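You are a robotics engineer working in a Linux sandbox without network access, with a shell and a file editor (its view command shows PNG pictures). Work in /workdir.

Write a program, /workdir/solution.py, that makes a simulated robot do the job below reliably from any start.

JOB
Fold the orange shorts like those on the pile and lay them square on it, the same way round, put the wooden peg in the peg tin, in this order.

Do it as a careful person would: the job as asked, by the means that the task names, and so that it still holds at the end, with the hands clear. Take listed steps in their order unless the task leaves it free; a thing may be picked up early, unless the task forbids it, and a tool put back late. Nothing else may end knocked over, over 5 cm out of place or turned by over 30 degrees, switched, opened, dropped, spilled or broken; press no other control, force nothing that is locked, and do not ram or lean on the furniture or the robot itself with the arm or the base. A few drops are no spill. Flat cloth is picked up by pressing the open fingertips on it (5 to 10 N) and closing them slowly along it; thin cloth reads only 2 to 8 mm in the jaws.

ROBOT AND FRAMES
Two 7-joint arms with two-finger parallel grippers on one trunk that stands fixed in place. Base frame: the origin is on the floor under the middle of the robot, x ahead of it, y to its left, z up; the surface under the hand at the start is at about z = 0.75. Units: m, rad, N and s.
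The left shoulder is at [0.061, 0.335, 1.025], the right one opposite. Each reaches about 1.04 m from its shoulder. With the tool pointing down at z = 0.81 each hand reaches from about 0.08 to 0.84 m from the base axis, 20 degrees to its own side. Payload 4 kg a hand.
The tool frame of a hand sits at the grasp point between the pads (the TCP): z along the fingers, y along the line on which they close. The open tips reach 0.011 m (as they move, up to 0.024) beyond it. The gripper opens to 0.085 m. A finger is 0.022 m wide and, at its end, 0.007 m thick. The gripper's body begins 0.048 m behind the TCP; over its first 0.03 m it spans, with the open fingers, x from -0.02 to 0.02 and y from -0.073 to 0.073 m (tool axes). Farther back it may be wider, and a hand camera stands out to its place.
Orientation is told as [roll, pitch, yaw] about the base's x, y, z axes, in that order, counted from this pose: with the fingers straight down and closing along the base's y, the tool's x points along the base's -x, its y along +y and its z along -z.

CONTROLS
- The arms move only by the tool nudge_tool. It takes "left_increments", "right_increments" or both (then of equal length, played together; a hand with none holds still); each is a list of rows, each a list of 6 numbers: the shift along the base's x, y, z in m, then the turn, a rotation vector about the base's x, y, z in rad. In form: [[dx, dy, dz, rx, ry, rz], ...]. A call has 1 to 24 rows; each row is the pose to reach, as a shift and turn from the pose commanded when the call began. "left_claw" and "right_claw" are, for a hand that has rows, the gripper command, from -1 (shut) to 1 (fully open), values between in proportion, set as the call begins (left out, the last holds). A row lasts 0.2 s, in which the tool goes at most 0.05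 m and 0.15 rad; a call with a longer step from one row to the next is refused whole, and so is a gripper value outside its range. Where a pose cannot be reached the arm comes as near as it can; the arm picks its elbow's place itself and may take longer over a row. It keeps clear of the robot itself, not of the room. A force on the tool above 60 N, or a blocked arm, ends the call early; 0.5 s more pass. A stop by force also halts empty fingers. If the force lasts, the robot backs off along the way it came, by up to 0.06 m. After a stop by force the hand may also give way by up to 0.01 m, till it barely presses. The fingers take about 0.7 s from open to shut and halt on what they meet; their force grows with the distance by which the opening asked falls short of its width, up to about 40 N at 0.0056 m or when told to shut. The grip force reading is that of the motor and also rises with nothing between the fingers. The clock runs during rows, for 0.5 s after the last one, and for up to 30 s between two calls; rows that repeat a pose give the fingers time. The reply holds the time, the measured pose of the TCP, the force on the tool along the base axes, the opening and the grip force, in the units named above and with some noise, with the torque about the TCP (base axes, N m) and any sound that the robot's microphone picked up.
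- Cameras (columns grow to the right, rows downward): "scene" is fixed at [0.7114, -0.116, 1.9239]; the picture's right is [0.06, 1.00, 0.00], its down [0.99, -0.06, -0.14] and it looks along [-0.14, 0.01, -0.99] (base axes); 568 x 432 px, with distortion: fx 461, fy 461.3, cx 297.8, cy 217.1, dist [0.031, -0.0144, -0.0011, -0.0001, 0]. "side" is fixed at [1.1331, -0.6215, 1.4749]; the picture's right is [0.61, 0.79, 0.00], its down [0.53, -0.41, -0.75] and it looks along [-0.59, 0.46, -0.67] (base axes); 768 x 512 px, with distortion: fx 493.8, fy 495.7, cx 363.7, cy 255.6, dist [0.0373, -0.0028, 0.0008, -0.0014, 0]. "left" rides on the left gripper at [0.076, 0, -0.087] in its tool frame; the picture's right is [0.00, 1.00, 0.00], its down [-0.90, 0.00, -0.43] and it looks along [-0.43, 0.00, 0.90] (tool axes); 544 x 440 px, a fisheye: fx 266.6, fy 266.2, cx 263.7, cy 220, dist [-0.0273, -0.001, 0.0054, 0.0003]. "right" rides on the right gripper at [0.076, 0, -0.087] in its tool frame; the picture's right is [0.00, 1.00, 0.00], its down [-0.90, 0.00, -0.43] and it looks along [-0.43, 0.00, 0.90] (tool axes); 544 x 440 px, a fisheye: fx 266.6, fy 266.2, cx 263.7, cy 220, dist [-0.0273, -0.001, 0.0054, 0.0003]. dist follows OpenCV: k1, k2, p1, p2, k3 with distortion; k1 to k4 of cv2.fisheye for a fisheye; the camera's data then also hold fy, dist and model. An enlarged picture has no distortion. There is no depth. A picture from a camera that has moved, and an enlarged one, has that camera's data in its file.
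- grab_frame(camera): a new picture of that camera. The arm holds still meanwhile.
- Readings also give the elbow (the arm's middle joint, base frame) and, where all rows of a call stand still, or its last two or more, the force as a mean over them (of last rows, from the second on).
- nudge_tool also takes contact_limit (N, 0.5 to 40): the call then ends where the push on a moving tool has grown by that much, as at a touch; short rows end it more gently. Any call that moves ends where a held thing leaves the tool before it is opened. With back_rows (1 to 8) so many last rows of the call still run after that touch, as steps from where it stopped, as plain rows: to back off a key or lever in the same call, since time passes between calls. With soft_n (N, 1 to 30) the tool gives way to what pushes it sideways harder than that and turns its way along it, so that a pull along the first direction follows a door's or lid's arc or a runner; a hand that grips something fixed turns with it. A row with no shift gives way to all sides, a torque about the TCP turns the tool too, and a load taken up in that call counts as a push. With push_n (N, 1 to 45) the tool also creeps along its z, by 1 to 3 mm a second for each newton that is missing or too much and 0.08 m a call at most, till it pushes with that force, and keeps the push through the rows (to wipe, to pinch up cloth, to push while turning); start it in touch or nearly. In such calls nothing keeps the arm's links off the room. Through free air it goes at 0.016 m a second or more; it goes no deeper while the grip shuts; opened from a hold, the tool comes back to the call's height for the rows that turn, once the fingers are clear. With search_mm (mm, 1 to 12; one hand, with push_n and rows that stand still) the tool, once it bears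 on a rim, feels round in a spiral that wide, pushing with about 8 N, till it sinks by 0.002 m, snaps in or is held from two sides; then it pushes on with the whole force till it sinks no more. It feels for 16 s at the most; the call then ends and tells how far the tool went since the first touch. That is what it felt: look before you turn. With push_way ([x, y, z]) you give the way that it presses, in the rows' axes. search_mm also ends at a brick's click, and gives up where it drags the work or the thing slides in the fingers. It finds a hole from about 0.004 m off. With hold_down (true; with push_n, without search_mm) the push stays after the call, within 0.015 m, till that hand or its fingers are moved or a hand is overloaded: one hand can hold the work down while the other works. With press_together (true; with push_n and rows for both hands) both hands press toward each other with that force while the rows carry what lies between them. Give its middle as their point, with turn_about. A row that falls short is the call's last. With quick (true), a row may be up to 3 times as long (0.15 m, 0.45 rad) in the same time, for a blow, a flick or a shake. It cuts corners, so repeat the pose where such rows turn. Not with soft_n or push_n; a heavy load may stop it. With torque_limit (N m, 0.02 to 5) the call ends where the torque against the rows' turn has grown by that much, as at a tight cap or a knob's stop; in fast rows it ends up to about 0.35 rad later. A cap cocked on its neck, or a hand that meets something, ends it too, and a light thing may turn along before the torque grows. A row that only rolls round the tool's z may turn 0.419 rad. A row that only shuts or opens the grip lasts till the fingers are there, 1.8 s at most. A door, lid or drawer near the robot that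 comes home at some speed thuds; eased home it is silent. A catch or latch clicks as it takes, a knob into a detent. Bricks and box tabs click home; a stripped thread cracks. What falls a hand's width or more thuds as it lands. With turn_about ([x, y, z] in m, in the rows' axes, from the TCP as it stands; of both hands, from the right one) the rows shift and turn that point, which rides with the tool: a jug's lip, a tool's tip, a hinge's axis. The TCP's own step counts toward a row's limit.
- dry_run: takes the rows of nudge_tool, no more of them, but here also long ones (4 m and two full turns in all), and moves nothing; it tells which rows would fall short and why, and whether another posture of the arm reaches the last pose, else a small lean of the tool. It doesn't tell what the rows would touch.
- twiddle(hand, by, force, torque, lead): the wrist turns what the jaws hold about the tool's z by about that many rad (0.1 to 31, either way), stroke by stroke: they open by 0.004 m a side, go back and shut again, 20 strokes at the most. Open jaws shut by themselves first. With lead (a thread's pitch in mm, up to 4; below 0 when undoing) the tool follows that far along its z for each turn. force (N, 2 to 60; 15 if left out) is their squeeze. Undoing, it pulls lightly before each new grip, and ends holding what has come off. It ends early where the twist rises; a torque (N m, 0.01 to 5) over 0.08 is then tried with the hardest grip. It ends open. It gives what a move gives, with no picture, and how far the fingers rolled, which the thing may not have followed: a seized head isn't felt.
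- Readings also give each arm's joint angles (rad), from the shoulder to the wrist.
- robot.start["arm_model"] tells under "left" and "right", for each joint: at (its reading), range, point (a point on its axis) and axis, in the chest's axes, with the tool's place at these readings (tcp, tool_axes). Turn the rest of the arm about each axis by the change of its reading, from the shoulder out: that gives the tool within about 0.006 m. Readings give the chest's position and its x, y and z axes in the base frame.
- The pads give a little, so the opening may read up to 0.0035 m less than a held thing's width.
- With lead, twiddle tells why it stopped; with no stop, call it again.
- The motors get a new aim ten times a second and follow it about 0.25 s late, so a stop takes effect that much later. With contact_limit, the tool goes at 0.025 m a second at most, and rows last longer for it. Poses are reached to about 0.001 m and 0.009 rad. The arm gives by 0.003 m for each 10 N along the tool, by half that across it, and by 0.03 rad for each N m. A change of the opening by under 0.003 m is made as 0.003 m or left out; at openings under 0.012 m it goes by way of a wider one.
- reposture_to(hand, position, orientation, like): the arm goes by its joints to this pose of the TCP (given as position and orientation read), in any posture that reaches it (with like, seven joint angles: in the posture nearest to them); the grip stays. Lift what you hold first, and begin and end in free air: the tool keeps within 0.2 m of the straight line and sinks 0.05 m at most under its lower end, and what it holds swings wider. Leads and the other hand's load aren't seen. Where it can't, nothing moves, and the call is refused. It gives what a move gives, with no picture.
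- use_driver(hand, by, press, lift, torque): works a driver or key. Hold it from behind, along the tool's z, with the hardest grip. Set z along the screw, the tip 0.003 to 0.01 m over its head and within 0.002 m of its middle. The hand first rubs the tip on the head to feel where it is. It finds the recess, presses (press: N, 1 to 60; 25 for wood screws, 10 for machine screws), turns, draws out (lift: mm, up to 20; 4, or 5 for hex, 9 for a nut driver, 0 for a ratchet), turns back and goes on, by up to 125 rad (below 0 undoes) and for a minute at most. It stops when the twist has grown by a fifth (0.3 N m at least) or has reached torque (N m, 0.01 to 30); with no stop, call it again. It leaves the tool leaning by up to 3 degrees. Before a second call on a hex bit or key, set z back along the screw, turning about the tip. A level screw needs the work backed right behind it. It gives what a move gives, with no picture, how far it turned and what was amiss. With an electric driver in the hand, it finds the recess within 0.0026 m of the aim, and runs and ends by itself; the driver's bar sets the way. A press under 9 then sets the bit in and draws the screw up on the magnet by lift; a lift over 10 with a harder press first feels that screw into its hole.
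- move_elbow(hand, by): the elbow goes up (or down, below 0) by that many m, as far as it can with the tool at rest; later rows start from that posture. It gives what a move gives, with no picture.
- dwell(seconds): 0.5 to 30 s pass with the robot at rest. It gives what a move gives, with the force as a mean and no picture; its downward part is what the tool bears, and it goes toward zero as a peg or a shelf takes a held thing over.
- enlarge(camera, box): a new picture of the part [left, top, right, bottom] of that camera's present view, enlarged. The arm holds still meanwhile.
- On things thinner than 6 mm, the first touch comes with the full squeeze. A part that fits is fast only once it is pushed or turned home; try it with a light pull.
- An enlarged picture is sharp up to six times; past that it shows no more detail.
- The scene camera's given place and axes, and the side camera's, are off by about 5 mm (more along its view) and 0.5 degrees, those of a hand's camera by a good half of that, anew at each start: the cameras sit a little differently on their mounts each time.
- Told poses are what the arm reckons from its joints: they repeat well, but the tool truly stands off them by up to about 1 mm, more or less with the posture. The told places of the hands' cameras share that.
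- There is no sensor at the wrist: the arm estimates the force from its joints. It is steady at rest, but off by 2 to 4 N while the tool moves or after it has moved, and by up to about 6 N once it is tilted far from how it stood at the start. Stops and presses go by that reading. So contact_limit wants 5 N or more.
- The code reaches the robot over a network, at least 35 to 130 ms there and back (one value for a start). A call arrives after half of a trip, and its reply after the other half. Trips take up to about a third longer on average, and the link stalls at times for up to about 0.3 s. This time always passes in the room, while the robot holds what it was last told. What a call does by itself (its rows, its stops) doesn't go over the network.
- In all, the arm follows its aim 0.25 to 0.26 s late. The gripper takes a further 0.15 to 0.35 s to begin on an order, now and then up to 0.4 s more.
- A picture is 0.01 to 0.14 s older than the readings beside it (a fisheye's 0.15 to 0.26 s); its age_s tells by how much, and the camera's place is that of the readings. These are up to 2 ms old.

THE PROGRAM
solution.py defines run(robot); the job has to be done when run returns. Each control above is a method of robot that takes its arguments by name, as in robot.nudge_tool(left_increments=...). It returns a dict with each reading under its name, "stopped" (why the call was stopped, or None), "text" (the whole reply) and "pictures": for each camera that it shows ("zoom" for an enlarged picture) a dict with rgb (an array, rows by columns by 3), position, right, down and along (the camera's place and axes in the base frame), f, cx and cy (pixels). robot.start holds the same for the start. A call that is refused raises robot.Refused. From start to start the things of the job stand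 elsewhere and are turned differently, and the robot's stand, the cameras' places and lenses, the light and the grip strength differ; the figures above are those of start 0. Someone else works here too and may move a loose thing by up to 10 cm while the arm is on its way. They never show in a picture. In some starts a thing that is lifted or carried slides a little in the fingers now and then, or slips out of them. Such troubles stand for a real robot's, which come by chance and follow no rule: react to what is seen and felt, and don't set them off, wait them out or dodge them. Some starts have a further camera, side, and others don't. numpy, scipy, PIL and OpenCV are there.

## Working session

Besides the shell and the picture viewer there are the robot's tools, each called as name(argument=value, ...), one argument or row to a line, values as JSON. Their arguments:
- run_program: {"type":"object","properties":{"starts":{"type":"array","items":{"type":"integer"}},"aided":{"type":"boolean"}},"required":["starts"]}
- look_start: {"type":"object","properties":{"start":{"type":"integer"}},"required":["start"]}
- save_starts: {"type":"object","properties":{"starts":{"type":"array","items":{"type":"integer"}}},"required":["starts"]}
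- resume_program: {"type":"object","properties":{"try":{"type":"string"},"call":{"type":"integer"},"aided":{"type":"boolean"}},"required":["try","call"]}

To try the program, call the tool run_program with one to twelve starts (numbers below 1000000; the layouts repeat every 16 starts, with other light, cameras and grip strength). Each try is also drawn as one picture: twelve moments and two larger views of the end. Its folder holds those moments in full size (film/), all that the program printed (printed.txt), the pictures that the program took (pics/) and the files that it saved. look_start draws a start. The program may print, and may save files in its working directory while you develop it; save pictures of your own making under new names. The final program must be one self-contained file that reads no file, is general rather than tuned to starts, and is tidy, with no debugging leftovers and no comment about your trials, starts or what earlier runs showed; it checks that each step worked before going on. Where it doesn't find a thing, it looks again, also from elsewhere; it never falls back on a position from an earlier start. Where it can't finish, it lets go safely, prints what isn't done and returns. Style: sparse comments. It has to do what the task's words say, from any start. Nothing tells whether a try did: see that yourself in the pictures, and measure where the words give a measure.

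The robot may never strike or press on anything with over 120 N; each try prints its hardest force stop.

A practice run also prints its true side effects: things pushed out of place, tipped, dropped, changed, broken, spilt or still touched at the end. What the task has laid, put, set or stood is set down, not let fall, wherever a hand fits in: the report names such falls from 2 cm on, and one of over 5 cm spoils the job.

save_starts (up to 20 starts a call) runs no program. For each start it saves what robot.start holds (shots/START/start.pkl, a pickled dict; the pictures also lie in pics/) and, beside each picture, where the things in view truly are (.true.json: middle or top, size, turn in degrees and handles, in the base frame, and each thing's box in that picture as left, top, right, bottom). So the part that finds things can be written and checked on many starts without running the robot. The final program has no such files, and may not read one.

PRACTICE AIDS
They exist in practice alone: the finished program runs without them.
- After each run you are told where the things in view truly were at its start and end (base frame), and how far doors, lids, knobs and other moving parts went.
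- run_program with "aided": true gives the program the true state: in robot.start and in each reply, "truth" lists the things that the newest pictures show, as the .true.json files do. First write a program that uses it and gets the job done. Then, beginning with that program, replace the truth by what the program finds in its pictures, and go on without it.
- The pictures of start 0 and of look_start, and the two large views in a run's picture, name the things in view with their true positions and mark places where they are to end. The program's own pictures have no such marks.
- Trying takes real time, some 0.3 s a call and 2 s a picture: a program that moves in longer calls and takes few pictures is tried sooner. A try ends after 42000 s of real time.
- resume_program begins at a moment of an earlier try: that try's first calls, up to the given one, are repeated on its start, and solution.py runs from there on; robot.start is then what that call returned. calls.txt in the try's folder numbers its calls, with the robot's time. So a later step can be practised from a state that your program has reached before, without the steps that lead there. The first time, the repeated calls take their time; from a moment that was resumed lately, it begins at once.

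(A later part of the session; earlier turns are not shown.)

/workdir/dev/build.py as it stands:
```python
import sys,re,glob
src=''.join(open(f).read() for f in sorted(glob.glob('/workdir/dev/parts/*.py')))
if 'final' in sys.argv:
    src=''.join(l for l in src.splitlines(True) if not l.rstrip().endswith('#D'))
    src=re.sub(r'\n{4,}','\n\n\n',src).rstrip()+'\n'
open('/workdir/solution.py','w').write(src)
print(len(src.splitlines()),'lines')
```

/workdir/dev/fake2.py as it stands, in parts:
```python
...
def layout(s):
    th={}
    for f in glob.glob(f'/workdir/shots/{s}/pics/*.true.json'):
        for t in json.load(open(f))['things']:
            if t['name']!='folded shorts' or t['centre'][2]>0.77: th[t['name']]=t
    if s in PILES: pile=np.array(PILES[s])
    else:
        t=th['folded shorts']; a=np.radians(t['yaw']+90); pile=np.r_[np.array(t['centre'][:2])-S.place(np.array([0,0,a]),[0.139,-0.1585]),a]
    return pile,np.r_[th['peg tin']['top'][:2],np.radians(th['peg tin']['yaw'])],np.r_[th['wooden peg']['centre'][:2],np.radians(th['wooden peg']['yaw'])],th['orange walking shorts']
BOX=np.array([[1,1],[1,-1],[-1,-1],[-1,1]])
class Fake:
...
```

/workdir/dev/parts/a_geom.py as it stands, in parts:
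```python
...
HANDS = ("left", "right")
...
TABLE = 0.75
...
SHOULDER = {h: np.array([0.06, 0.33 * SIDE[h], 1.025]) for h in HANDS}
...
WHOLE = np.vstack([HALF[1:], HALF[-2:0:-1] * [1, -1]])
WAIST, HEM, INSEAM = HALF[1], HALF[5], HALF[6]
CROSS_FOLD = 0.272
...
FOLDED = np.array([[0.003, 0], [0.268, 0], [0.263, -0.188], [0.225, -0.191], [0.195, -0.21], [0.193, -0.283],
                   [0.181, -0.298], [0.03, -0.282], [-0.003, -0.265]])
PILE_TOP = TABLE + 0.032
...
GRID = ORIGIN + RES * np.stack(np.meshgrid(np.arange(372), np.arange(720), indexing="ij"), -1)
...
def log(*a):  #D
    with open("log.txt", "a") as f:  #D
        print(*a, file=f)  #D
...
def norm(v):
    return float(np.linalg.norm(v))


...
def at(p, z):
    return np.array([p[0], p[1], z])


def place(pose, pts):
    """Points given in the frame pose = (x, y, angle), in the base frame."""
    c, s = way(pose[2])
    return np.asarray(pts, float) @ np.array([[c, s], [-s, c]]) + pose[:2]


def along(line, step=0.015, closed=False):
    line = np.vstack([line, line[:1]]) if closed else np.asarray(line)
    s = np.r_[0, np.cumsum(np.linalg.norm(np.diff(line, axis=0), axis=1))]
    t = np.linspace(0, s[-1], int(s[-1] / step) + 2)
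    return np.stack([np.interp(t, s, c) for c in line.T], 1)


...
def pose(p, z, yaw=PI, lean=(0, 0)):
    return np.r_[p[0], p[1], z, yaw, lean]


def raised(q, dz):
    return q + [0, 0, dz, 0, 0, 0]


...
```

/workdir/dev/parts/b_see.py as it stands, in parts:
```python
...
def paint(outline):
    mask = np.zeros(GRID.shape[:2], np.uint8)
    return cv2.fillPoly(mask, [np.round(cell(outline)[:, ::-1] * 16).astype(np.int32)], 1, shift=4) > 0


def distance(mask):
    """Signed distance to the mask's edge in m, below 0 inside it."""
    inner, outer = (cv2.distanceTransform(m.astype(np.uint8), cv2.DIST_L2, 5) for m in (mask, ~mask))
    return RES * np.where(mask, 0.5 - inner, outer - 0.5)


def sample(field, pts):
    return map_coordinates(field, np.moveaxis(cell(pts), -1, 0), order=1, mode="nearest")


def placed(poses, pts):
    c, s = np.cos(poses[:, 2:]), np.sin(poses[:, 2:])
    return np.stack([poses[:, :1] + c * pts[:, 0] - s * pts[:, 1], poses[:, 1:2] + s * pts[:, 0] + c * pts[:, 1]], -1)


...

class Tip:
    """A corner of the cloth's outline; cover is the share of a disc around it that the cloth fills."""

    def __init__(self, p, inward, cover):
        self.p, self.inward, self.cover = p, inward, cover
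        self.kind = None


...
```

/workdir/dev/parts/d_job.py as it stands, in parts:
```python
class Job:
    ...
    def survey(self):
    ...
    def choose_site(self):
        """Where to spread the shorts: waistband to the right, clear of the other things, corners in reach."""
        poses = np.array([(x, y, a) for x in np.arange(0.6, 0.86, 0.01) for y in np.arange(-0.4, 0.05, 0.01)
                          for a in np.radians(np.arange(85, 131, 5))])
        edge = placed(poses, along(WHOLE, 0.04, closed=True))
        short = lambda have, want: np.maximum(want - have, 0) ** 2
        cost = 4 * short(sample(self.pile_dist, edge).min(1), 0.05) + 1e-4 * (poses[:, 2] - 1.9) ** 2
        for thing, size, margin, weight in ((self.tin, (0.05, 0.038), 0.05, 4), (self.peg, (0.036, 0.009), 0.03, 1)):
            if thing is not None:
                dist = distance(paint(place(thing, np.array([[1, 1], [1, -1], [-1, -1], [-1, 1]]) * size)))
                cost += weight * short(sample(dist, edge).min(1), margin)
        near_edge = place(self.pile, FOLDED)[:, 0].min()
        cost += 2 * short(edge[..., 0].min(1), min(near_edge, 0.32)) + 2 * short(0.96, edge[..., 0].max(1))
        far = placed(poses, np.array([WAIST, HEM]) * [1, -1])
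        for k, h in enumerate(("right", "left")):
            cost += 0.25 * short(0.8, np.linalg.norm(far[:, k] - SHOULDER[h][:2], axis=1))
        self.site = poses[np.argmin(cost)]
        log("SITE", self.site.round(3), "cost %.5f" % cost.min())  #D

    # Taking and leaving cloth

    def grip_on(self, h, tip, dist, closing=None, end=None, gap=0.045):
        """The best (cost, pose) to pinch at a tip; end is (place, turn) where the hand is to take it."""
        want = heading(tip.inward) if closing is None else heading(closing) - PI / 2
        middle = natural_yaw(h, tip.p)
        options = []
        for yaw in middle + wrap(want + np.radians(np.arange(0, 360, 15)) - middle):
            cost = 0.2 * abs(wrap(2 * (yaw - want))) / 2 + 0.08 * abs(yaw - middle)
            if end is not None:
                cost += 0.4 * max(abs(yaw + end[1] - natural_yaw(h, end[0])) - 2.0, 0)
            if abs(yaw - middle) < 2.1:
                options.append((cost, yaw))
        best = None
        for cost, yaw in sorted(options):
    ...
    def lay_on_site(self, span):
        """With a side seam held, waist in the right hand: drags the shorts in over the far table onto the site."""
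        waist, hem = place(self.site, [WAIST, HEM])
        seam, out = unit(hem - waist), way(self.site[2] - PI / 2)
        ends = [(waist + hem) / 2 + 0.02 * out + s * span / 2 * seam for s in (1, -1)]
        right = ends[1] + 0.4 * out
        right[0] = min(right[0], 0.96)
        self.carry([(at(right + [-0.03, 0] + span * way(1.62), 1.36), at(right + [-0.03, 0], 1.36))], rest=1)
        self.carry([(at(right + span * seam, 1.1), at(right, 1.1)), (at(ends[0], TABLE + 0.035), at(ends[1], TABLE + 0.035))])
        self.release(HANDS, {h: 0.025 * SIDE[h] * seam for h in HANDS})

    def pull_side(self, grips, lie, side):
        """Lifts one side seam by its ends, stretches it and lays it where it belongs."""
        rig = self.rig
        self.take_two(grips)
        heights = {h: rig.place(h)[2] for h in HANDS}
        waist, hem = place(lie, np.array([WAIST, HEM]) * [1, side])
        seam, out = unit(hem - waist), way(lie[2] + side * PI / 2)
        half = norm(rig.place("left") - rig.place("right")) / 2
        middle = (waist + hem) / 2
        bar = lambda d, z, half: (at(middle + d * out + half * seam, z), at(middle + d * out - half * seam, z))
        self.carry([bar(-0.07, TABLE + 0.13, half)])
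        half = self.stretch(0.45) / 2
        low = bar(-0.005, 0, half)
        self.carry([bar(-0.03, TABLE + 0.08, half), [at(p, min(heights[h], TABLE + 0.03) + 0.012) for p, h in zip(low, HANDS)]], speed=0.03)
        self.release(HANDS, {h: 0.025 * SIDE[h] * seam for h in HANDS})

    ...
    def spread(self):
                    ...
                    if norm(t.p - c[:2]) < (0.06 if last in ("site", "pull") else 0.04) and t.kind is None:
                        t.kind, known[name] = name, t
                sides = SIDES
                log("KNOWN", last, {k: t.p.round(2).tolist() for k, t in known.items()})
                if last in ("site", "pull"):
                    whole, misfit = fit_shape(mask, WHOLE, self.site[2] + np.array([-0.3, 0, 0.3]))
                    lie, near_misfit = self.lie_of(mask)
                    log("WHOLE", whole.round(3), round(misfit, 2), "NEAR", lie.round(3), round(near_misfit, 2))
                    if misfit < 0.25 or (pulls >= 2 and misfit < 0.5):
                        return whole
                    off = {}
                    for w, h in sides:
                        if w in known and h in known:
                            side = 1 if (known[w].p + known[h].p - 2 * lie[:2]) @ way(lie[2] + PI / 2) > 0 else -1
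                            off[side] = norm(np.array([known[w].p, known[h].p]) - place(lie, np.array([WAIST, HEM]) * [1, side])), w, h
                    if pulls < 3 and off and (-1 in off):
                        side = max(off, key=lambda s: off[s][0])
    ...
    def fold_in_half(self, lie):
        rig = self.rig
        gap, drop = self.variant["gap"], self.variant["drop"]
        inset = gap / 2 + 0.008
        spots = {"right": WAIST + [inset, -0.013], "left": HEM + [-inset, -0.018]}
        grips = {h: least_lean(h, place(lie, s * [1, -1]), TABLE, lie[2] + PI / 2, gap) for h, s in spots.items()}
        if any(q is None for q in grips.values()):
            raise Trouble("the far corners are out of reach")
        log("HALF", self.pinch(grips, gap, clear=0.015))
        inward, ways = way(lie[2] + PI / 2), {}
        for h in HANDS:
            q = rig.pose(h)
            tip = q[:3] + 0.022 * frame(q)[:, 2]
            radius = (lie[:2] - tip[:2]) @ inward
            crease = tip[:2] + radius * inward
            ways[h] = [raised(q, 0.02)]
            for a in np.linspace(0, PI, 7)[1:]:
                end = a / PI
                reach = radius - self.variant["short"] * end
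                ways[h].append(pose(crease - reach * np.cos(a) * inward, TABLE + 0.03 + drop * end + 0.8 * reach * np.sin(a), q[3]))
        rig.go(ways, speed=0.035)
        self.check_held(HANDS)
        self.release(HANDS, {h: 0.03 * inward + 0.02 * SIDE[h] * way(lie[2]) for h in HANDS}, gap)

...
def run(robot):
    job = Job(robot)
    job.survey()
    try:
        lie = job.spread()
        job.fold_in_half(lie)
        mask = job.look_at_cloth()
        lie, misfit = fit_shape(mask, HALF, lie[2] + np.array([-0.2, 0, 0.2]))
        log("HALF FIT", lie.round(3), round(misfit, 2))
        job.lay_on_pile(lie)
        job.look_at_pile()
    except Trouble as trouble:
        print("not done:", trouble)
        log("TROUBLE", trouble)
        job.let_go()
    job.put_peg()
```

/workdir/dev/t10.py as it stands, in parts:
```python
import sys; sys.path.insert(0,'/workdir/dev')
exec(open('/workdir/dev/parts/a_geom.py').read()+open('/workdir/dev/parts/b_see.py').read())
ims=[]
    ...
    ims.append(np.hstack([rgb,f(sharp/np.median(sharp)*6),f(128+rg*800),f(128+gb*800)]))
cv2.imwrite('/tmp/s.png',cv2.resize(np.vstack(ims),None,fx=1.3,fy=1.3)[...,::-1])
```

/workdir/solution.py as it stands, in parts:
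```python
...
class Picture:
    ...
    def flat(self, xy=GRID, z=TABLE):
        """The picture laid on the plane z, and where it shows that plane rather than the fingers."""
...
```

```bash
cd /workdir; python3 - <<'E'
s=open('dev/fake2.py').read()
s=s.replace("th['peg tin']['top'][:2]","(th['peg tin'].get('top') or th['peg tin']['centre'])[:2]")
open('dev/fake2.py','w').write(s)
E
python3 dev/fake2.py 0 && cut -c1-200 /tmp/fk/start0/log.txt | grep -v '^  '
```

```text
0 clock 130 cpu 2 ['SITE [ 0.7   -0.22   1.745] cost 0.00176', 'STRIP', 'END', 'SIDE', "ON PILE [ 0.002  0.001 -0.01 ] 0.05 {'own_corn"]
VARIANT 0 {'gap': 0.045, 'drop': 0.008, 'short': 0.015, 'force': 6, 'brush': 0.0}
TIN [0.43  0.338] 0.105 0.08 90
PEG [0.573 0.29 ] 28 [16, 16]
PILE [ 0.352 -0.307 -0.052] 0.0
SITE [ 0.7   -0.22   1.745] cost 0.00176
LOOK 1 area 0.051 ([[0.0, 0.0, 0.75], [0.0, 0.0, 0.75], [0.0, 0.0, 0.75], [0.0, 0.0, 0.75]], 0, 0, 0)
KNOWN None {}
STRIP right [ 0.73 -0.57  0.77  3.84  0.    0.  ] -1.0
LOOK 2 area 0.078 ([[0.774, 0.161, 0.75], [0.774, -0.159, 0.75], [0.774, -0.479, 0.75], [0.774, -0.159, 0.75]], 0, 0, 0)
KNOWN strip {'H0': [0.77, 0.16], 'W0': [0.77, -0.48]}
PAIR gap 0.549 [0.77 0.16] [ 0.77 -0.48]
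END HOLD
SPAN 0.620 from 0.531 True
LOOK 3 area 0.170 ([[0.91, 0.353, 0.75], [0.48, -0.116, 0.75], [0.91, -0.256, 0.75], [0.91, 0.049, 0.75]], 0, 0, 0)
KNOWN ends {'H0': [0.9, 0.35], 'H1': [0.48, -0.12], 'W0': [0.91, -0.25]}
PAIR gap 0.181 [ 0.48 -0.12] [ 0.91 -0.25]
SIDE HOLD
SPAN 0.410 from 0.359 True
LOOK 4 area 0.226 ([[0.31, 0.178, 0.75], [0.948, 0.189, 0.75], [0.884, -0.188, 0.75], [0.516, -0.252, 0.75]], 0, 0, 0)
KNOWN site {'H0': [0.31, 0.18], 'H1': [0.95, 0.18], 'W0': [0.88, -0.19], 'W1': [0.52, -0.25]}
WHOLE [ 0.699 -0.221  1.744] 0.21 NEAR [ 0.699 -0.22   1.743] 0.01
HALF {'right': 0.004, 'left': 0.004}
LOOK 5 area 0.117 ([[0.0, 0.0, 0.75], [0.0, 0.0, 0.75], [0.0, 0.0, 0.75], [0.0, 0.0, 0.75]], 0, 0, 0)
HALF FIT [ 0.699 -0.22   1.743] 0.01
RIDGE {'left': 0.004, 'right': 0.004}
ON PILE [ 0.002  0.001 -0.01 ] 0.05 {'own_corners': [[0, 0, 0.75], [0, 0, 0.75], [0, 0, 0.75], [0, 0, 0.75]], 'neck': 0, 'lies_open': 0, 'top_z': 0}
TIN [0.43  0.338] 0.101 0.078 90
PEG [0.573 0.29 ] 28 [17]
PEG HELD 0.004
```

```bash
cd /workdir; python3 - <<'E'
s=open('dev/parts/d_job.py').read()
s=s.replace('''                    if misfit < 0.25 or (pulls >= 2 and misfit < 0.5):''','''                    worst = strays(mask, place(whole, WHOLE))
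                    log("STRAYS %.3f %.3f" % worst)
                    if max(worst) < 0.025 or (pulls >= 2 and max(worst) < 0.06):''')
open('dev/parts/d_job.py','w').write(s)
s=open('dev/parts/b_see.py').read()
s=s.replace('''class Tip:''','''def strays(mask, outline):
    """How far the blob falls short of the outline at the worst, and how far it sticks out of it."""
    return float(sample(distance(mask), along(outline, 0.01, closed=True)).max()), float(distance(paint(outline))[mask].max())


class Tip:''')
open('dev/parts/b_see.py','w').write(s)
E
python3 dev/build.py; python3 dev/fake2.py $(seq 0 15) 2>&1 | cut -c1-230
```

```text
973 lines
0 clock 145 cpu 3 ['SITE [ 0.7   -0.22   1.745] cost 0.00176', 'STRIP', 'END', 'SIDE', 'PULL', "ON PILE [ 0.002  0.001 -0.009] 0.04 {'own_corn"]
1 clock 143 cpu 2 ['SITE [ 0.66  -0.09   1.658] cost 0.00201', 'STRIP', 'END', 'SIDE', 'PULL', "ON PILE [-0.    -0.001  0.004] 0.08 {'own_corn"]
     ('lay_on_pile', 'gap', np.float64(0.11))
2 clock 143 cpu 3 ['SITE [ 0.7   -0.19   1.833] cost 0.00090', 'STRIP', 'END', 'SIDE', 'PULL', "ON PILE [ 0.001  0.    -0.006] 0.08 {'own_corn"]
3 clock 144 cpu 3 ['SITE [ 0.7   -0.08   1.833] cost 0.00335', 'STRIP', 'END', 'SIDE', 'PULL', "ON PILE [ 0.001  0.    -0.005] 0.07 {'own_corn"]
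4 clock 137 cpu 2 ['SITE [ 0.69  -0.07   1.745] cost 0.00468', 'STRIP', 'END', 'SIDE', 'PULL', "ON PILE [ 0.001  0.    -0.003] 0.08 {'own_corn"]
     ('lay_on_pile', 'gap', np.float64(0.147))
     ('lay_on_pile', 'gap', np.float64(0.127))
5 clock 143 cpu 2 ['SITE [ 0.66  -0.09   1.745] cost 0.00108', 'STRIP', 'END', 'SIDE', 'PULL', "ON PILE [ 0.001  0.001 -0.007] 0.07 {'own_corn"]
     ('lay_on_pile', 'gap', np.float64(0.139))
6 clock 145 cpu 2 ['SITE [ 0.63  -0.05   1.571] cost 0.00222', 'STRIP', 'END', 'SIDE', 'PULL', "ON PILE [-0.    -0.001  0.004] 0.08 {'own_corn"]
     ('lay_on_pile', 'gap', np.float64(0.145))
     ('lay_on_pile', 'gap', np.float64(0.065))
7 clock 144 cpu 2 ['SITE [0.61  0.02  1.571] cost 0.00387', 'STRIP', 'END', 'SIDE', 'PULL', "ON PILE [ 0.001  0.    -0.001] 0.01 {'own_corn"]
     ('lay_on_pile', 'gap', np.float64(0.076))
     ('lay_on_pile', 'gap', np.float64(0.094))
     ('lay_on_pile', 'gap', np.float64(0.094))
     ('lay_on_pile', 'gap', np.float64(0.094))
     ('lay_on_pile', 'gap', np.float64(0.039))
8 clock 145 cpu 2 ['SITE [0.67  0.04  1.571] cost 0.01029', 'STRIP', 'END', 'SIDE', 'PULL', "ON PILE [ 0.001  0.    -0.004] 0.09 {'own_corn"]
     ('lay_on_pile', 'gap', np.float64(0.071))
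     ('lay_on_pile', 'gap', np.float64(0.092))
     ('lay_on_pile', 'gap', np.float64(0.092))
     ('lay_on_pile', 'gap', np.float64(0.092))
     ('lay_on_pile', 'gap', np.float64(0.046))
9 clock 145 cpu 2 ['SITE [ 0.69  -0.16   1.745] cost 0.00217', 'STRIP', 'END', 'SIDE', 'PULL', "ON PILE [-0.    -0.001  0.001] 0.09 {'own_corn"]
10 clock 142 cpu 2 ['SITE [ 0.78  -0.23   2.007] cost 0.00310', 'STRIP', 'END', 'SIDE', 'PULL', "ON PILE [-0.001 -0.     0.001] 0.01 {'own_corn"]
11 clock 160 cpu 3 ['SITE [ 0.7   -0.25   1.833] cost 0.00057', 'STRIP', 'END', 'SIDE', 'PULL', 'PULL', "ON PILE [ 0.     0.    -0.004] 0.09 {'own_corn"]
not done: the far corners are out of reach
12 clock 105 cpu 2 ['SITE [ 0.81  -0.17   2.094] cost 0.00564', 'STRIP', 'END', 'SIDE', 'PULL', 'TROUBLE the far corners are out of reach']
13 clock 148 cpu 2 ['SITE [ 0.63  -0.2    1.658] cost 0.00057', 'STRIP', 'END', 'SIDE', 'PULL', "ON PILE [-0. -0. -0.] 0.09 {'own_corners': [[0"]
14 clock 144 cpu 2 ['SITE [ 0.67  -0.19   1.745] cost 0.00060', 'STRIP', 'END', 'SIDE', 'PULL', "ON PILE [ 0.     0.    -0.002] 0.09 {'own_corn"]
15 clock 148 cpu 2 ['SITE [ 0.68  -0.22   1.745] cost 0.00086', 'STRIP', 'END', 'SIDE', 'PULL', "ON PILE [ 0.     0.    -0.001] 0.08 {'own_corn"]
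```

```bash
cd /workdir; python3 - <<'E'
s=open('dev/parts/d_job.py').read()
i=s.index('        edge = placed(poses, along(WHOLE, 0.04'); j=s.index('        self.site = poses[np.argmin(cost)]')
s=s[:i]+'''        edge = placed(poses, np.vstack([along(WHOLE, 0.035, closed=True), along(0.7 * WHOLE + [0.08, 0], 0.05, closed=True)]))
        short = lambda have, want: np.maximum(want - have, 0) ** 2
        cost = 0.7 * short(sample(self.pile_dist, edge).min(1), 0.05) + 1e-3 * (poses[:, 2] - 1.9) ** 2
        for thing, size, margin, weight in ((self.tin, (0.05, 0.038), 0.045, 8), (self.peg, (0.036, 0.009), 0.03, 1)):
            if thing is not None:
                dist = distance(paint(place(thing, np.array([[1, 1], [1, -1], [-1, -1], [-1, 1]]) * size)))
                cost += weight * short(sample(dist, edge).min(1), margin)
        near_edge = place(self.pile, FOLDED)[:, 0].min()
        cost += 2 * short(edge[..., 0].min(1), min(near_edge, 0.32)) + 2 * short(0.96, edge[..., 0].max(1))
        far = placed(poses, np.array([WAIST, HEM]) * [1, -1])
        for k, h in enumerate(("right", "left")):
            reach = np.linalg.norm(far[:, k] - SHOULDER[h][:2], axis=1)
            cost += 0.25 * short(0.8, reach) + 10 * short(0.875, reach)
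        crotch, hip = np.moveaxis(placed(poses, np.array([[CROSS_FOLD, 0.03], [CROSS_FOLD, 0.25]])) - SHOULDER["left"][:2], 1, 0)
        cost += 0.5 * short((hip[:, 0] * crotch[:, 1] - hip[:, 1] * crotch[:, 0]) / np.linalg.norm(crotch, axis=1), 0.17)
'''+s[j:]
s=s.replace("for y in np.arange(-0.4, 0.05, 0.01)","for y in np.arange(-0.4, 0.01, 0.01)")
open('dev/parts/d_job.py','w').write(s)
E
python3 dev/build.py; cat > dev/t11.py <<'E'
import sys,os; sys.path.insert(0,'/workdir/dev'); os.chdir('/tmp/fk')
from fake2 import *
ims=[]
for i in range(16):
    r=Fake(i); j=S.Job(r); j.pile,j.tin,j.peg=r.pile,r.tin,r.peg; j.pile_dist=S.distance(S.paint(S.place(j.pile,S.FOLDED)))-0.008
    t=time.time(); j.choose_site(); 
    im=np.full(S.GRID.shape[:2]+(3,),230,np.uint8)
    for poly,c in [(S.place(j.pile,S.FOLDED),(80,140,80)),(S.place(j.site,S.WHOLE),(60,120,230)),(S.place(j.tin,BOX*(.05,.038)),(200,80,50)),(S.place(j.peg,BOX*(.036,.009)),(0,0,0))]:
        m=S.paint(poly); im[m]=im[m]*0.3+0.7*np.array(c)
    im=im[:,80:620].copy(); cv2.putText(im,'%d %.2f %.2f %.0f'%(i,*j.site[:2],np.degrees(j.site[2])),(5,360),0,0.8,(0,0,0),2); im[0]=im[:,0]=0
    ims.append(cv2.resize(im,None,fx=.6,fy=.6,interpolation=cv2.INTER_AREA))
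print(time.time()-t)
cv2.imwrite('/tmp/s.png',np.vstack([np.hstack(ims[i:i+4]) for i in range(0,16,4)]))
E
python3 dev/t11.py; python3 dev/fake2.py $(seq 0 15) 2>&1 | cut -c1-130
```

```text
976 lines
0.109527587890625
0 clock 145 cpu 2 ['SITE [ 0.69  -0.23   1.745] cost 0.00206', 'STRIP', 'END', 'SIDE', 'PULL', "ON PILE [ 0.002  0.001 -0.009] 0.0
1 clock 142 cpu 2 ['SITE [ 0.68  -0.1    1.745] cost 0.00465', 'STRIP', 'END', 'SIDE', 'PULL', "ON PILE [-0.    -0.001  0.004] 0.0
     ('lay_on_pile', 'gap', np.float64(0.141))
2 clock 142 cpu 2 ['SITE [ 0.69  -0.19   1.833] cost 0.00086', 'STRIP', 'END', 'SIDE', 'PULL', "ON PILE [ 0.001  0.    -0.005] 0.0
3 clock 144 cpu 2 ['SITE [ 0.69  -0.1    1.833] cost 0.00313', 'STRIP', 'END', 'SIDE', 'PULL', "ON PILE [ 0.001  0.    -0.005] 0.0
4 clock 137 cpu 2 ['SITE [ 0.69  -0.09   1.745] cost 0.00569', 'STRIP', 'END', 'SIDE', 'PULL', "ON PILE [ 0.001 -0.    -0.002] 0.0
     ('lay_on_pile', 'gap', np.float64(0.134))
5 clock 143 cpu 2 ['SITE [ 0.69  -0.09   1.833] cost 0.00290', 'STRIP', 'END', 'SIDE', 'PULL', "ON PILE [ 0.001  0.001 -0.006] 0.0
6 clock 144 cpu 2 ['SITE [ 0.73  -0.28   1.833] cost 0.00414', 'STRIP', 'END', 'SIDE', 'PULL', "ON PILE [-0.    -0.001  0.003] 0.0
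7 clock 142 cpu 2 ['SITE [ 0.7   -0.14   1.745] cost 0.00965', 'STRIP', 'END', 'SIDE', 'PULL', "ON PILE [ 0. -0. -0.] 0.01 {'own_c
     ('lay_on_pile', 'gap', np.float64(0.147))
8 clock 145 cpu 2 ['SITE [ 0.75 -0.21  1.92] cost 0.01184', 'STRIP', 'END', 'SIDE', 'PULL', "ON PILE [ 0.001  0.    -0.004] 0.09 {
9 clock 145 cpu 2 ['SITE [ 0.69  -0.17   1.745] cost 0.00295', 'STRIP', 'END', 'SIDE', 'PULL', "ON PILE [-0.    -0.001  0.001] 0.0
10 clock 157 cpu 2 ['SITE [ 0.74 -0.27  1.92] cost 0.00261', 'STRIP', 'END', 'SIDE', 'PULL', 'PULL', "ON PILE [ 0.  0. -0.] 0.01 {
11 clock 160 cpu 2 ['SITE [ 0.7   -0.26   1.833] cost 0.00058', 'STRIP', 'END', 'SIDE', 'PULL', 'PULL', "ON PILE [ 0.     0.    -0
12 clock 146 cpu 2 ['SITE [ 0.72  -0.25   1.833] cost 0.00402', 'STRIP', 'END', 'SIDE', 'PULL', "ON PILE [ 0.001  0.001 -0.004] 0.
13 clock 147 cpu 2 ['SITE [ 0.69  -0.17   1.833] cost 0.00098', 'STRIP', 'END', 'SIDE', 'PULL', "ON PILE [ 0.    -0.    -0.002] 0.
14 clock 144 cpu 2 ['SITE [ 0.7   -0.19   1.833] cost 0.00110', 'STRIP', 'END', 'SIDE', 'PULL', "ON PILE [ 0.001  0.    -0.004] 0.
15 clock 147 cpu 2 ['SITE [ 0.7   -0.21   1.833] cost 0.00108', 'STRIP', 'END', 'SIDE', 'PULL', "ON PILE [ 0.     0.    -0.002] 0.
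```

View /tmp/s.png

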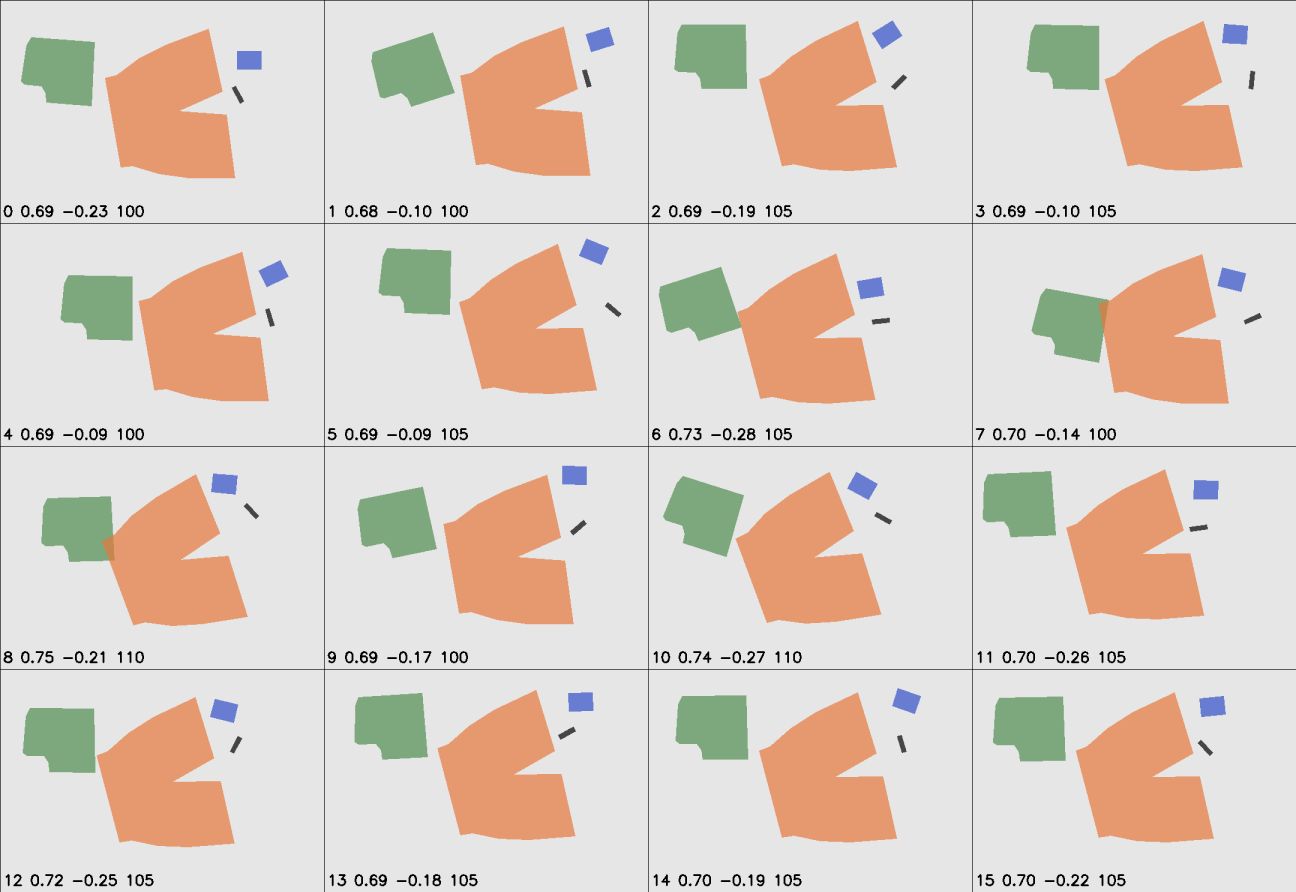

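```bash
cd /workdir; python3 - <<'E'
s=open('dev/parts/d_job.py').read()
s=s.replace('''    # Taking and leaving cloth
''','''    # Taking and leaving cloth

    def floor(self, p):
        """The height that the fingertips must stay above to open at p."""
        by_tin = self.tin is not None and norm(p[:2] - self.tin[:2]) < 0.1
        return PILE_TOP - 0.008 if by_tin or sample(self.pile_dist, p[None, :2])[0] < 0.05 else TABLE
''')
s=s.replace("(at(ends[0], TABLE + 0.035), at(ends[1], TABLE + 0.035))])","[at(p, self.floor(p) + 0.037) for p in ends]])")
s=s.replace("[at(p, min(heights[h], TABLE + 0.03) + 0.012) for p, h in zip(low, HANDS)]]","[at(p, self.floor(p) + 0.037) for p in low]]")
s=s.replace("        heights = {h: rig.place(h)[2] for h in HANDS}\n","")
s=s.replace("ways[h].append(pose(crease - reach * np.cos(a) * inward, TABLE + 0.03 + drop * end + 0.8 * reach * np.sin(a), q[3]))",
"ways[h].append(pose(crease - reach * np.cos(a) * inward, TABLE + 0.03 + rise * end + 0.8 * reach * np.sin(a), q[3]))")
s=s.replace("            ways[h] = [raised(q, 0.02)]\n","            rise = self.floor(crease + radius * inward) - TABLE + drop\n            ways[h] = [raised(q, 0.02)]\n")
s=s.replace('''    job = Job(robot)
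    job.survey()
''','''    job = Job(robot)
    job.survey()
    if job.peg is None or job.tin is None: log("MISSING", job.peg, job.tin)  #D
''')
open('dev/parts/d_job.py','w').write(s)
E
python3 dev/build.py; python3 dev/fake2.py 0 8 | cut -c1-150
```

```text
982 lines
0 clock 145 cpu 2 ['SITE [ 0.69  -0.23   1.745] cost 0.00206', 'STRIP', 'END', 'SIDE', 'PULL', "ON PILE [ 0.002  0.001 -0.01 ] 0.04 {'own_corn"]
8 clock 145 cpu 2 ['SITE [ 0.75 -0.21  1.92] cost 0.01184', 'STRIP', 'END', 'SIDE', 'PULL', "ON PILE [ 0.     0.    -0.003] 0.09 {'own_corn"]
```

run_program(
  starts=[0,1,2,3,4,6,7,8,9,10,11,13],
  aided=true,
)

```text
start 0: the program ran to its end; ended at 374 s after 191 calls; force stops 0; side effects: none; picture: runs/009_start0/film.png
truly, at the start (base frame, m): orange walking shorts middle [0.82, -0.479, 0.778], its own corners (two of the hem, then the upper outer ends) [[0.859, -0.497, 0.751], [0.842, -0.406, 0.751], [0.854, -0.391, 0.794], [0.89, -0.514, 0.76]], the middle of its top edge [0.82, -0.395, 0.801], 22% lying open; wooden peg middle [0.573, 0.29, 0.755], turned 28.0 degrees; peg tin top [0.43, 0.338, 0.754], turned 90.0 degrees; folded shorts middle [0.483, -0.472, 0.774], turned -93.0 degrees; folded shorts middle [0.463, -0.481, 0.758], turned -95.0 degrees; peg tin middle [0.43, 0.338, 0.765], turned 90.0 degrees
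truly, at the end (base frame, m): orange walking shorts middle [0.701, 0.013, 0.757], its own corners (two of the hem, then the upper outer ends) [[0.43, 0.137, 0.752], [0.927, 0.264, 0.758], [0.905, -0.182, 0.765], [0.63, -0.213, 0.777]], the middle of its top edge [0.806, -0.158, 0.755], 72% lying open; wooden peg middle [0.435, 0.335, 0.759], turned 91.0 degrees; peg tin top [0.43, 0.338, 0.754], turned 90.0 degrees; peg tin middle [0.43, 0.338, 0.765], turned 90.0 degrees; folded shorts middle [0.483, -0.472, 0.774], turned -93.0 degrees; folded shorts middle [0.463, -0.481, 0.758], turned -95.0 degrees
not done: the shorts would not lie flat

start 1: the program ran to its end; ended at 396 s after 185 calls; force stops 0; side effects: none; picture: runs/009_start1/film.png
truly, at the start (base frame, m): orange walking shorts middle [0.473, 0.053, 0.782], its own corners (two of the hem, then the upper outer ends) [[0.418, 0.074, 0.751], [0.435, -0.055, 0.751], [0.553, -0.067, 0.752], [0.569, 0.084, 0.753]], the middle of its top edge [0.498, -0.024, 0.752], 18% lying open; wooden peg middle [0.506, 0.394, 0.755], turned 15.0 degrees; peg tin top [0.344, 0.449, 0.754], turned -73.0 degrees; peg tin middle [0.344, 0.449, 0.765], turned -73.0 degrees
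truly, at the end (base frame, m): orange walking shorts middle [0.612, 0.078, 0.759], its own corners (two of the hem, then the upper outer ends) [[0.314, 0.283, 0.752], [0.894, 0.123, 0.752], [0.754, -0.112, 0.771], [0.518, -0.108, 0.779]], the middle of its top edge [0.689, -0.071, 0.755], 68% lying open; wooden peg middle [0.341, 0.452, 0.759], turned 106.0 degrees; peg tin top [0.344, 0.449, 0.754], turned -73.0 degrees; peg tin middle [0.344, 0.449, 0.765], turned -73.0 degrees; folded shorts middle [0.492, -0.346, 0.774], turned -70.0 degrees; folded shorts middle [0.473, -0.352, 0.758], turned -73.0 degrees
not done: the shorts would not lie flat

start 2: the program ran to its end; ended at 382 s after 191 calls; force stops 0; side effects: none; picture: runs/009_start2/film.png
truly, at the start (base frame, m): orange walking shorts middle [0.754, -0.431, 0.778], its own corners (two of the hem, then the upper outer ends) [[0.79, -0.455, 0.751], [0.785, -0.362, 0.751], [0.8, -0.349, 0.794], [0.818, -0.476, 0.76]], the middle of its top edge [0.766, -0.349, 0.801], 22% lying open; wooden peg middle [0.521, 0.345, 0.755], turned -44.0 degrees; peg tin top [0.323, 0.295, 0.754], turned -57.0 degrees; folded shorts middle [0.422, -0.451, 0.774], turned -89.0 degrees; peg tin middle [0.323, 0.295, 0.765], turned -57.0 degrees; folded shorts middle [0.404, -0.466, 0.758], turned -91.0 degrees
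truly, at the end (base frame, m): orange walking shorts middle [0.82, 0.086, 0.757], its own corners (two of the hem, then the upper outer ends) [[0.512, 0.129, 0.776], [0.976, 0.372, 0.759], [1.06, -0.025, 0.721], [0.786, -0.146, 0.763]], the middle of its top edge [0.95, -0.081, 0.755], 74% lying open; wooden peg middle [0.322, 0.296, 0.759], turned -56.0 degrees; peg tin top [0.323, 0.295, 0.754], turned -57.0 degrees; peg tin middle [0.323, 0.295, 0.765], turned -57.0 degrees; folded shorts middle [0.422, -0.451, 0.774], turned -89.0 degrees; folded shorts middle [0.404, -0.466, 0.758], turned -91.0 degrees
not done: the shorts would not lie flat

start 3: the program ran to its end; ended at 404 s after 189 calls; force stops 0; side effects: none; picture: runs/009_start3/film.png
truly, at the start (base frame, m): orange walking shorts middle [0.755, -0.339, 0.778], its own corners (two of the hem, then the upper outer ends) [[0.794, -0.356, 0.751], [0.775, -0.265, 0.751], [0.787, -0.25, 0.794], [0.825, -0.373, 0.76]], the middle of its top edge [0.753, -0.255, 0.801], 22% lying open; wooden peg middle [0.512, 0.465, 0.755], turned -6.0 degrees; peg tin top [0.322, 0.396, 0.754], turned -94.0 degrees; folded shorts middle [0.424, -0.332, 0.774], turned -90.0 degrees; folded shorts middle [0.404, -0.345, 0.758], turned -93.0 degrees; peg tin middle [0.322, 0.396, 0.765], turned -94.0 degrees
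truly, at the end (base frame, m): orange walking shorts middle [0.617, 0.074, 0.762], its own corners (two of the hem, then the upper outer ends) [[0.863, 0.171, 0.751], [0.308, 0.207, 0.751], [0.46, -0.108, 0.767], [0.705, 0.103, 0.774]], the middle of its top edge [0.555, -0.006, 0.768], 59% lying open; wooden peg middle [0.326, 0.395, 0.759], turned 85.0 degrees; peg tin top [0.322, 0.396, 0.754], turned -94.0 degrees; peg tin middle [0.322, 0.396, 0.765], turned -94.0 degrees; folded shorts middle [0.424, -0.332, 0.774], turned -90.0 degrees; folded shorts middle [0.404, -0.345, 0.758], turned -93.0 degrees
not done: the shorts would not lie flat

start 4: the program ran to its end; ended at 313 s after 143 calls; force stops 0; side effects: none; picture: runs/009_start4/film.png
truly, at the start (base frame, m): orange walking shorts middle [0.537, 0.026, 0.782], its own corners (two of the hem, then the upper outer ends) [[0.592, 0.006, 0.751], [0.575, 0.135, 0.751], [0.457, 0.147, 0.752], [0.441, -0.004, 0.753]], the middle of its top edge [0.512, 0.103, 0.752], 18% lying open; wooden peg middle [0.572, 0.423, 0.755], turned -163.0 degrees; peg tin top [0.39, 0.439, 0.754], turned -64.0 degrees; peg tin middle [0.39, 0.439, 0.765], turned -64.0 degrees
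truly, at the end (base frame, m): orange walking shorts middle [0.697, 0.136, 0.755], its own corners (two of the hem, then the upper outer ends) [[0.356, 0.285, 0.761], [0.944, 0.395, 0.755], [0.93, -0.001, 0.755], [0.592, -0.123, 0.773]], the middle of its top edge [0.756, -0.079, 0.751], 85% lying open; wooden peg middle [0.39, 0.442, 0.759], turned 118.0 degrees; peg tin top [0.39, 0.439, 0.754], turned -64.0 degrees; peg tin middle [0.39, 0.439, 0.765], turned -64.0 degrees
not done: the fingers shut on nothing

start 6: the program ran to its end; ended at 362 s after 192 calls; force stops 0; side effects: none; picture: runs/009_start6/film.png
truly, at the start (base frame, m): orange walking shorts middle [0.537, -0.124, 0.782], its own corners (two of the hem, then the upper outer ends) [[0.592, -0.144, 0.751], [0.575, -0.015, 0.751], [0.457, -0.003, 0.752], [0.441, -0.154, 0.753]], the middle of its top edge [0.512, -0.047, 0.752], 18% lying open; wooden peg middle [0.587, 0.269, 0.755], turned -84.0 degrees; peg tin top [0.45, 0.227, 0.754], turned -80.0 degrees; peg tin middle [0.45, 0.227, 0.765], turned -80.0 degrees
truly, at the end (base frame, m): orange walking shorts middle [0.634, -0.064, 0.758], its own corners (two of the hem, then the upper outer ends) [[0.785, 0.227, 0.752], [0.352, -0.038, 0.753], [0.615, -0.318, 0.751], [0.883, -0.151, 0.762]], the middle of its top edge [0.738, -0.227, 0.774], 71% lying open; wooden peg middle [0.453, 0.229, 0.759], turned -81.0 degrees; peg tin top [0.45, 0.227, 0.754], turned -80.0 degrees; peg tin middle [0.45, 0.227, 0.765], turned -80.0 degrees; folded shorts middle [0.536, -0.501, 0.774], turned -72.0 degrees; folded shorts middle [0.517, -0.504, 0.758], turned -74.0 degrees
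not done: the shorts would not lie flat

start 7: the program ran to its end; ended at 389 s after 195 calls; force stops 0; side effects: none; picture: runs/009_start7/film.png
truly, at the start (base frame, m): orange walking shorts middle [0.523, 0.103, 0.782], its own corners (two of the hem, then the upper outer ends) [[0.468, 0.124, 0.751], [0.485, -0.005, 0.751], [0.603, -0.017, 0.752], [0.619, 0.134, 0.753]], the middle of its top edge [0.548, 0.026, 0.752], 18% lying open; wooden peg middle [0.578, 0.468, 0.755], turned 113.0 degrees; peg tin top [0.415, 0.381, 0.754], turned -104.0 degrees; peg tin middle [0.415, 0.381, 0.765], turned -104.0 degrees
truly, at the end (base frame, m): orange walking shorts middle [0.698, 0.101, 0.757], its own corners (two of the hem, then the upper outer ends) [[0.372, 0.219, 0.763], [0.906, 0.345, 0.76], [0.933, -0.058, 0.76], [0.6, -0.123, 0.79]], the middle of its top edge [0.751, -0.115, 0.752], 83% lying open; wooden peg middle [0.417, 0.374, 0.759], turned -106.0 degrees; peg tin top [0.415, 0.381, 0.754], turned -104.0 degrees; peg tin middle [0.415, 0.381, 0.765], turned -104.0 degrees
not done: the shorts would not lie flat

start 8: the program ran to its end; ended at 384 s after 191 calls; force stops 0; side effects: none; picture: runs/009_start8/film.png
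truly, at the start (base frame, m): orange walking shorts middle [0.473, -0.047, 0.782], its own corners (two of the hem, then the upper outer ends) [[0.418, -0.026, 0.751], [0.435, -0.155, 0.751], [0.553, -0.167, 0.752], [0.569, -0.016, 0.753]], the middle of its top edge [0.498, -0.124, 0.752], 18% lying open; wooden peg middle [0.449, 0.346, 0.755], turned -137.0 degrees; peg tin top [0.337, 0.234, 0.754], turned -95.0 degrees; peg tin middle [0.337, 0.234, 0.765], turned -95.0 degrees
truly, at the end (base frame, m): orange walking shorts middle [0.645, -0.058, 0.76], its own corners (two of the hem, then the upper outer ends) [[0.331, 0.075, 0.774], [0.927, 0.114, 0.752], [0.866, -0.221, 0.755], [0.566, -0.25, 0.817]], the middle of its top edge [0.692, -0.263, 0.769], 80% lying open; wooden peg middle [0.338, 0.229, 0.759], turned 86.0 degrees; peg tin top [0.337, 0.234, 0.754], turned -95.0 degrees; peg tin middle [0.337, 0.234, 0.765], turned -95.0 degrees; folded shorts middle [0.527, -0.39, 0.774], turned -87.0 degrees; folded shorts middle [0.51, -0.403, 0.758], turned -89.0 degrees
not done: the shorts would not lie flat

start 9: the program ran to its end; ended at 389 s after 179 calls; force stops 0; side effects: none; picture: runs/009_start9/film.png
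truly, at the start (base frame, m): orange walking shorts middle [0.473, 0.003, 0.782], its own corners (two of the hem, then the upper outer ends) [[0.418, 0.024, 0.751], [0.435, -0.105, 0.751], [0.553, -0.117, 0.752], [0.569, 0.034, 0.753]], the middle of its top edge [0.498, -0.074, 0.752], 18% lying open; wooden peg middle [0.519, 0.359, 0.755], turned 131.0 degrees; peg tin top [0.301, 0.343, 0.754], turned -91.0 degrees; peg tin middle [0.301, 0.343, 0.765], turned -91.0 degrees
truly, at the end (base frame, m): orange walking shorts middle [0.81, 0.029, 0.758], its own corners (two of the hem, then the upper outer ends) [[0.589, -0.068, 0.752], [0.911, 0.406, 0.755], [0.684, 0.034, 0.754], [0.912, -0.237, 0.754]], the middle of its top edge [0.81, -0.118, 0.751], 54% lying open; wooden peg middle [0.3, 0.357, 0.772], turned -93.0 degrees; peg tin top [0.301, 0.344, 0.754], turned -91.0 degrees; peg tin middle [0.301, 0.344, 0.765], turned -91.0 degrees; folded shorts middle [0.507, -0.411, 0.774], turned -77.0 degrees; folded shorts middle [0.493, -0.42, 0.758], turned -79.0 degrees
not done: the shorts would not lie flat

start 10: the program ran to its end; ended at 326 s after 164 calls; force stops 0; side effects: none; picture: runs/009_start10/film.png
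truly, at the start (base frame, m): orange walking shorts middle [0.487, -0.123, 0.782], its own corners (two of the hem, then the upper outer ends) [[0.542, -0.144, 0.751], [0.525, -0.015, 0.751], [0.407, -0.003, 0.752], [0.391, -0.154, 0.753]], the middle of its top edge [0.462, -0.046, 0.752], 18% lying open; wooden peg middle [0.48, 0.279, 0.755], turned 61.0 degrees; peg tin top [0.346, 0.193, 0.754], turned -119.0 degrees; peg tin middle [0.346, 0.193, 0.765], turned -119.0 degrees; folded shorts middle [0.471, -0.492, 0.774], turned -106.0 degrees
truly, at the end (base frame, m): orange walking shorts middle [0.768, -0.016, 0.756], its own corners (two of the hem, then the upper outer ends) [[0.925, 0.265, 0.751], [0.401, 0.059, 0.758], [0.685, -0.285, 0.768], [1.003, -0.141, 0.754]], the middle of its top edge [0.859, -0.223, 0.753], 84% lying open; wooden peg middle [0.346, 0.193, 0.759], turned 60.0 degrees; peg tin top [0.346, 0.193, 0.754], turned -119.0 degrees; peg tin middle [0.346, 0.193, 0.765], turned -119.0 degrees; folded shorts middle [0.471, -0.492, 0.774], turned -106.0 degrees; folded shorts middle [0.459, -0.488, 0.758], turned -109.0 degrees
not done: the far corners are out of reach

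start 11: the program ran to its end; ended at 289 s after 141 calls; force stops 0; side effects: none; picture: runs/009_start11/film.png
truly, at the start (base frame, m): orange walking shorts middle [0.764, -0.509, 0.778], its own corners (two of the hem, then the upper outer ends) [[0.802, -0.53, 0.751], [0.791, -0.438, 0.751], [0.805, -0.424, 0.794], [0.831, -0.55, 0.76]], the middle of its top edge [0.771, -0.426, 0.801], 22% lying open; wooden peg middle [0.521, 0.243, 0.755], turned -81.0 degrees; peg tin top [0.362, 0.274, 0.754], turned 89.0 degrees; folded shorts middle [0.432, -0.52, 0.774], turned -86.0 degrees; folded shorts middle [0.414, -0.533, 0.758], turned -89.0 degrees; peg tin middle [0.362, 0.274, 0.765], turned 89.0 degrees
truly, at the end (base frame, m): orange walking shorts middle [0.686, -0.031, 0.755], its own corners (two of the hem, then the upper outer ends) [[0.33, 0.068, 0.761], [0.882, 0.246, 0.752], [0.938, -0.164, 0.759], [0.609, -0.284, 0.756]], the middle of its top edge [0.771, -0.241, 0.753], 87% lying open; wooden peg middle [0.358, 0.281, 0.759], turned 90.0 degrees; peg tin top [0.362, 0.274, 0.754], turned 89.0 degrees; peg tin middle [0.362, 0.274, 0.765], turned 89.0 degrees; folded shorts middle [0.432, -0.52, 0.774], turned -86.0 degrees; folded shorts middle [0.414, -0.533, 0.758], turned -89.0 degrees
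not done: the fingers shut on nothing

start 13: the program ran to its end; ended at 405 s after 195 calls; force stops 0; side effects: none; picture: runs/009_start13/film.png
truly, at the start (base frame, m): orange walking shorts middle [0.753, -0.376, 0.778], its own corners (two of the hem, then the upper outer ends) [[0.791, -0.398, 0.751], [0.781, -0.305, 0.751], [0.795, -0.291, 0.794], [0.82, -0.418, 0.76]], the middle of its top edge [0.761, -0.293, 0.801], 22% lying open; wooden peg middle [0.446, 0.311, 0.755], turned -61.0 degrees; peg tin top [0.316, 0.369, 0.754], turned -88.0 degrees; folded shorts middle [0.429, -0.438, 0.774], turned -85.0 degrees; folded shorts middle [0.412, -0.45, 0.758], turned -87.0 degrees; peg tin middle [0.316, 0.369, 0.765], turned -88.0 degrees
truly, at the end (base frame, m): orange walking shorts middle [0.818, 0.02, 0.76], its own corners (two of the hem, then the upper outer ends) [[0.547, -0.047, 0.76], [0.912, 0.384, 0.751], [0.837, -0.043, 0.751], [0.916, -0.22, 0.755]], the middle of its top edge [0.931, -0.157, 0.768], 58% lying open; wooden peg middle [0.314, 0.366, 0.759], turned 95.0 degrees; peg tin top [0.316, 0.369, 0.754], turned -88.0 degrees; peg tin middle [0.316, 0.369, 0.765], turned -88.0 degrees; folded shorts middle [0.429, -0.438, 0.774], turned -85.0 degrees; folded shorts middle [0.412, -0.45, 0.758], turned -87.0 degrees
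not done: the shorts would not lie flat
```

```bash
cd /workdir; cat > dev/looks.py <<'E'
import sys,glob,pickle,re; sys.path.insert(0,'/workdir')
import numpy as np,cv2
import solution as S
def load(f):
    d=pickle.load(open(f,'rb')); d['mask']=np.unpackbits(d['mask'])[:372*720].reshape(372,720)>0
    P=[]
    for v in d['pics']:
        p=S.Picture.__new__(S.Picture); p.__dict__.update(v); P.append(p)
    d['pics']=P; return d
def acts(run):
    out={};k=0
    for l in open(f'/workdir/runs/{run}/log.txt'):
        if l.startswith('LOOK'): k=int(l.split()[1]); out[k]=[]
        elif k and l.startswith(('STRIP','END','SIDE','PULL','TROUBLE','SPAN','HALF ','RIDGE','ACT')):
            w=l.split(); out[k].append(w[1] if w[0]=='SPAN' else 'T:'+w[2][:5]+w[3][:4] if w[0]=='TROUBLE' and len(w)>3 else ' '.join(w[1:3]) if w[0]=='ACT' else w[0][:4]+(w[1][:2] if w[0] in('PULL','STRIP') else ''))
    return out
def tile(f,size=300,half=0.42,text=''):
    d=load(f); m=d['mask']; pts=S.GRID[m]; c=(pts.min(0)+pts.max(0))/2; res=2*half/size
    xy=c+np.stack(np.meshgrid((np.arange(size)-size/2)*res,(np.arange(size)-size/2)*res,indexing='ij'),-1)
    p=d['pics'][0 if c[1]>0 or len(d['pics'])<2 else 1]; im=np.ascontiguousarray(p.flat(xy,0.753)[0][...,::-1])
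    px=lambda q:(int((q[1]-c[1])/res+size/2),int((q[0]-c[0])/res+size/2))
    t=d['truth']
    if t:
        for n,q in zip('HhwW',t['own_corners']): cv2.circle(im,px(q),2,(255,255,255),-1); cv2.putText(im,n,px(q),0,0.4,(0,0,0),1)
        text='%.2f '%t['lies_open']+text
    cv2.putText(im,text,(2,12),0,0.42,(0,0,0),3); cv2.putText(im,text,(2,12),0,0.42,(255,255,0),1)
    return im
if __name__=='__main__':
    size,cols,lo,hi=map(int,sys.argv[1:5]); rows=[]
    for run in sys.argv[5:]:
        A=acts(run); ims=[tile(f,size,text='%s.%d '%(run.split('start')[1],k+1)+' '.join(A.get(k+1,[]))) for k,f in enumerate(sorted(glob.glob(f'/workdir/runs/{run}/look*.pkl'))) if lo<=k+1<=hi]
        ims+=[np.zeros((size,size,3),np.uint8)]*(-len(ims)%cols)
        rows+=[np.hstack(ims[i:i+cols]) for i in range(0,len(ims),cols)]
    cv2.imwrite('/tmp/s.png',np.vstack(rows))
E
python3 dev/looks.py 310 6 1 12 009_start0 009_start4 009_start11
```

```text
(no output)
```

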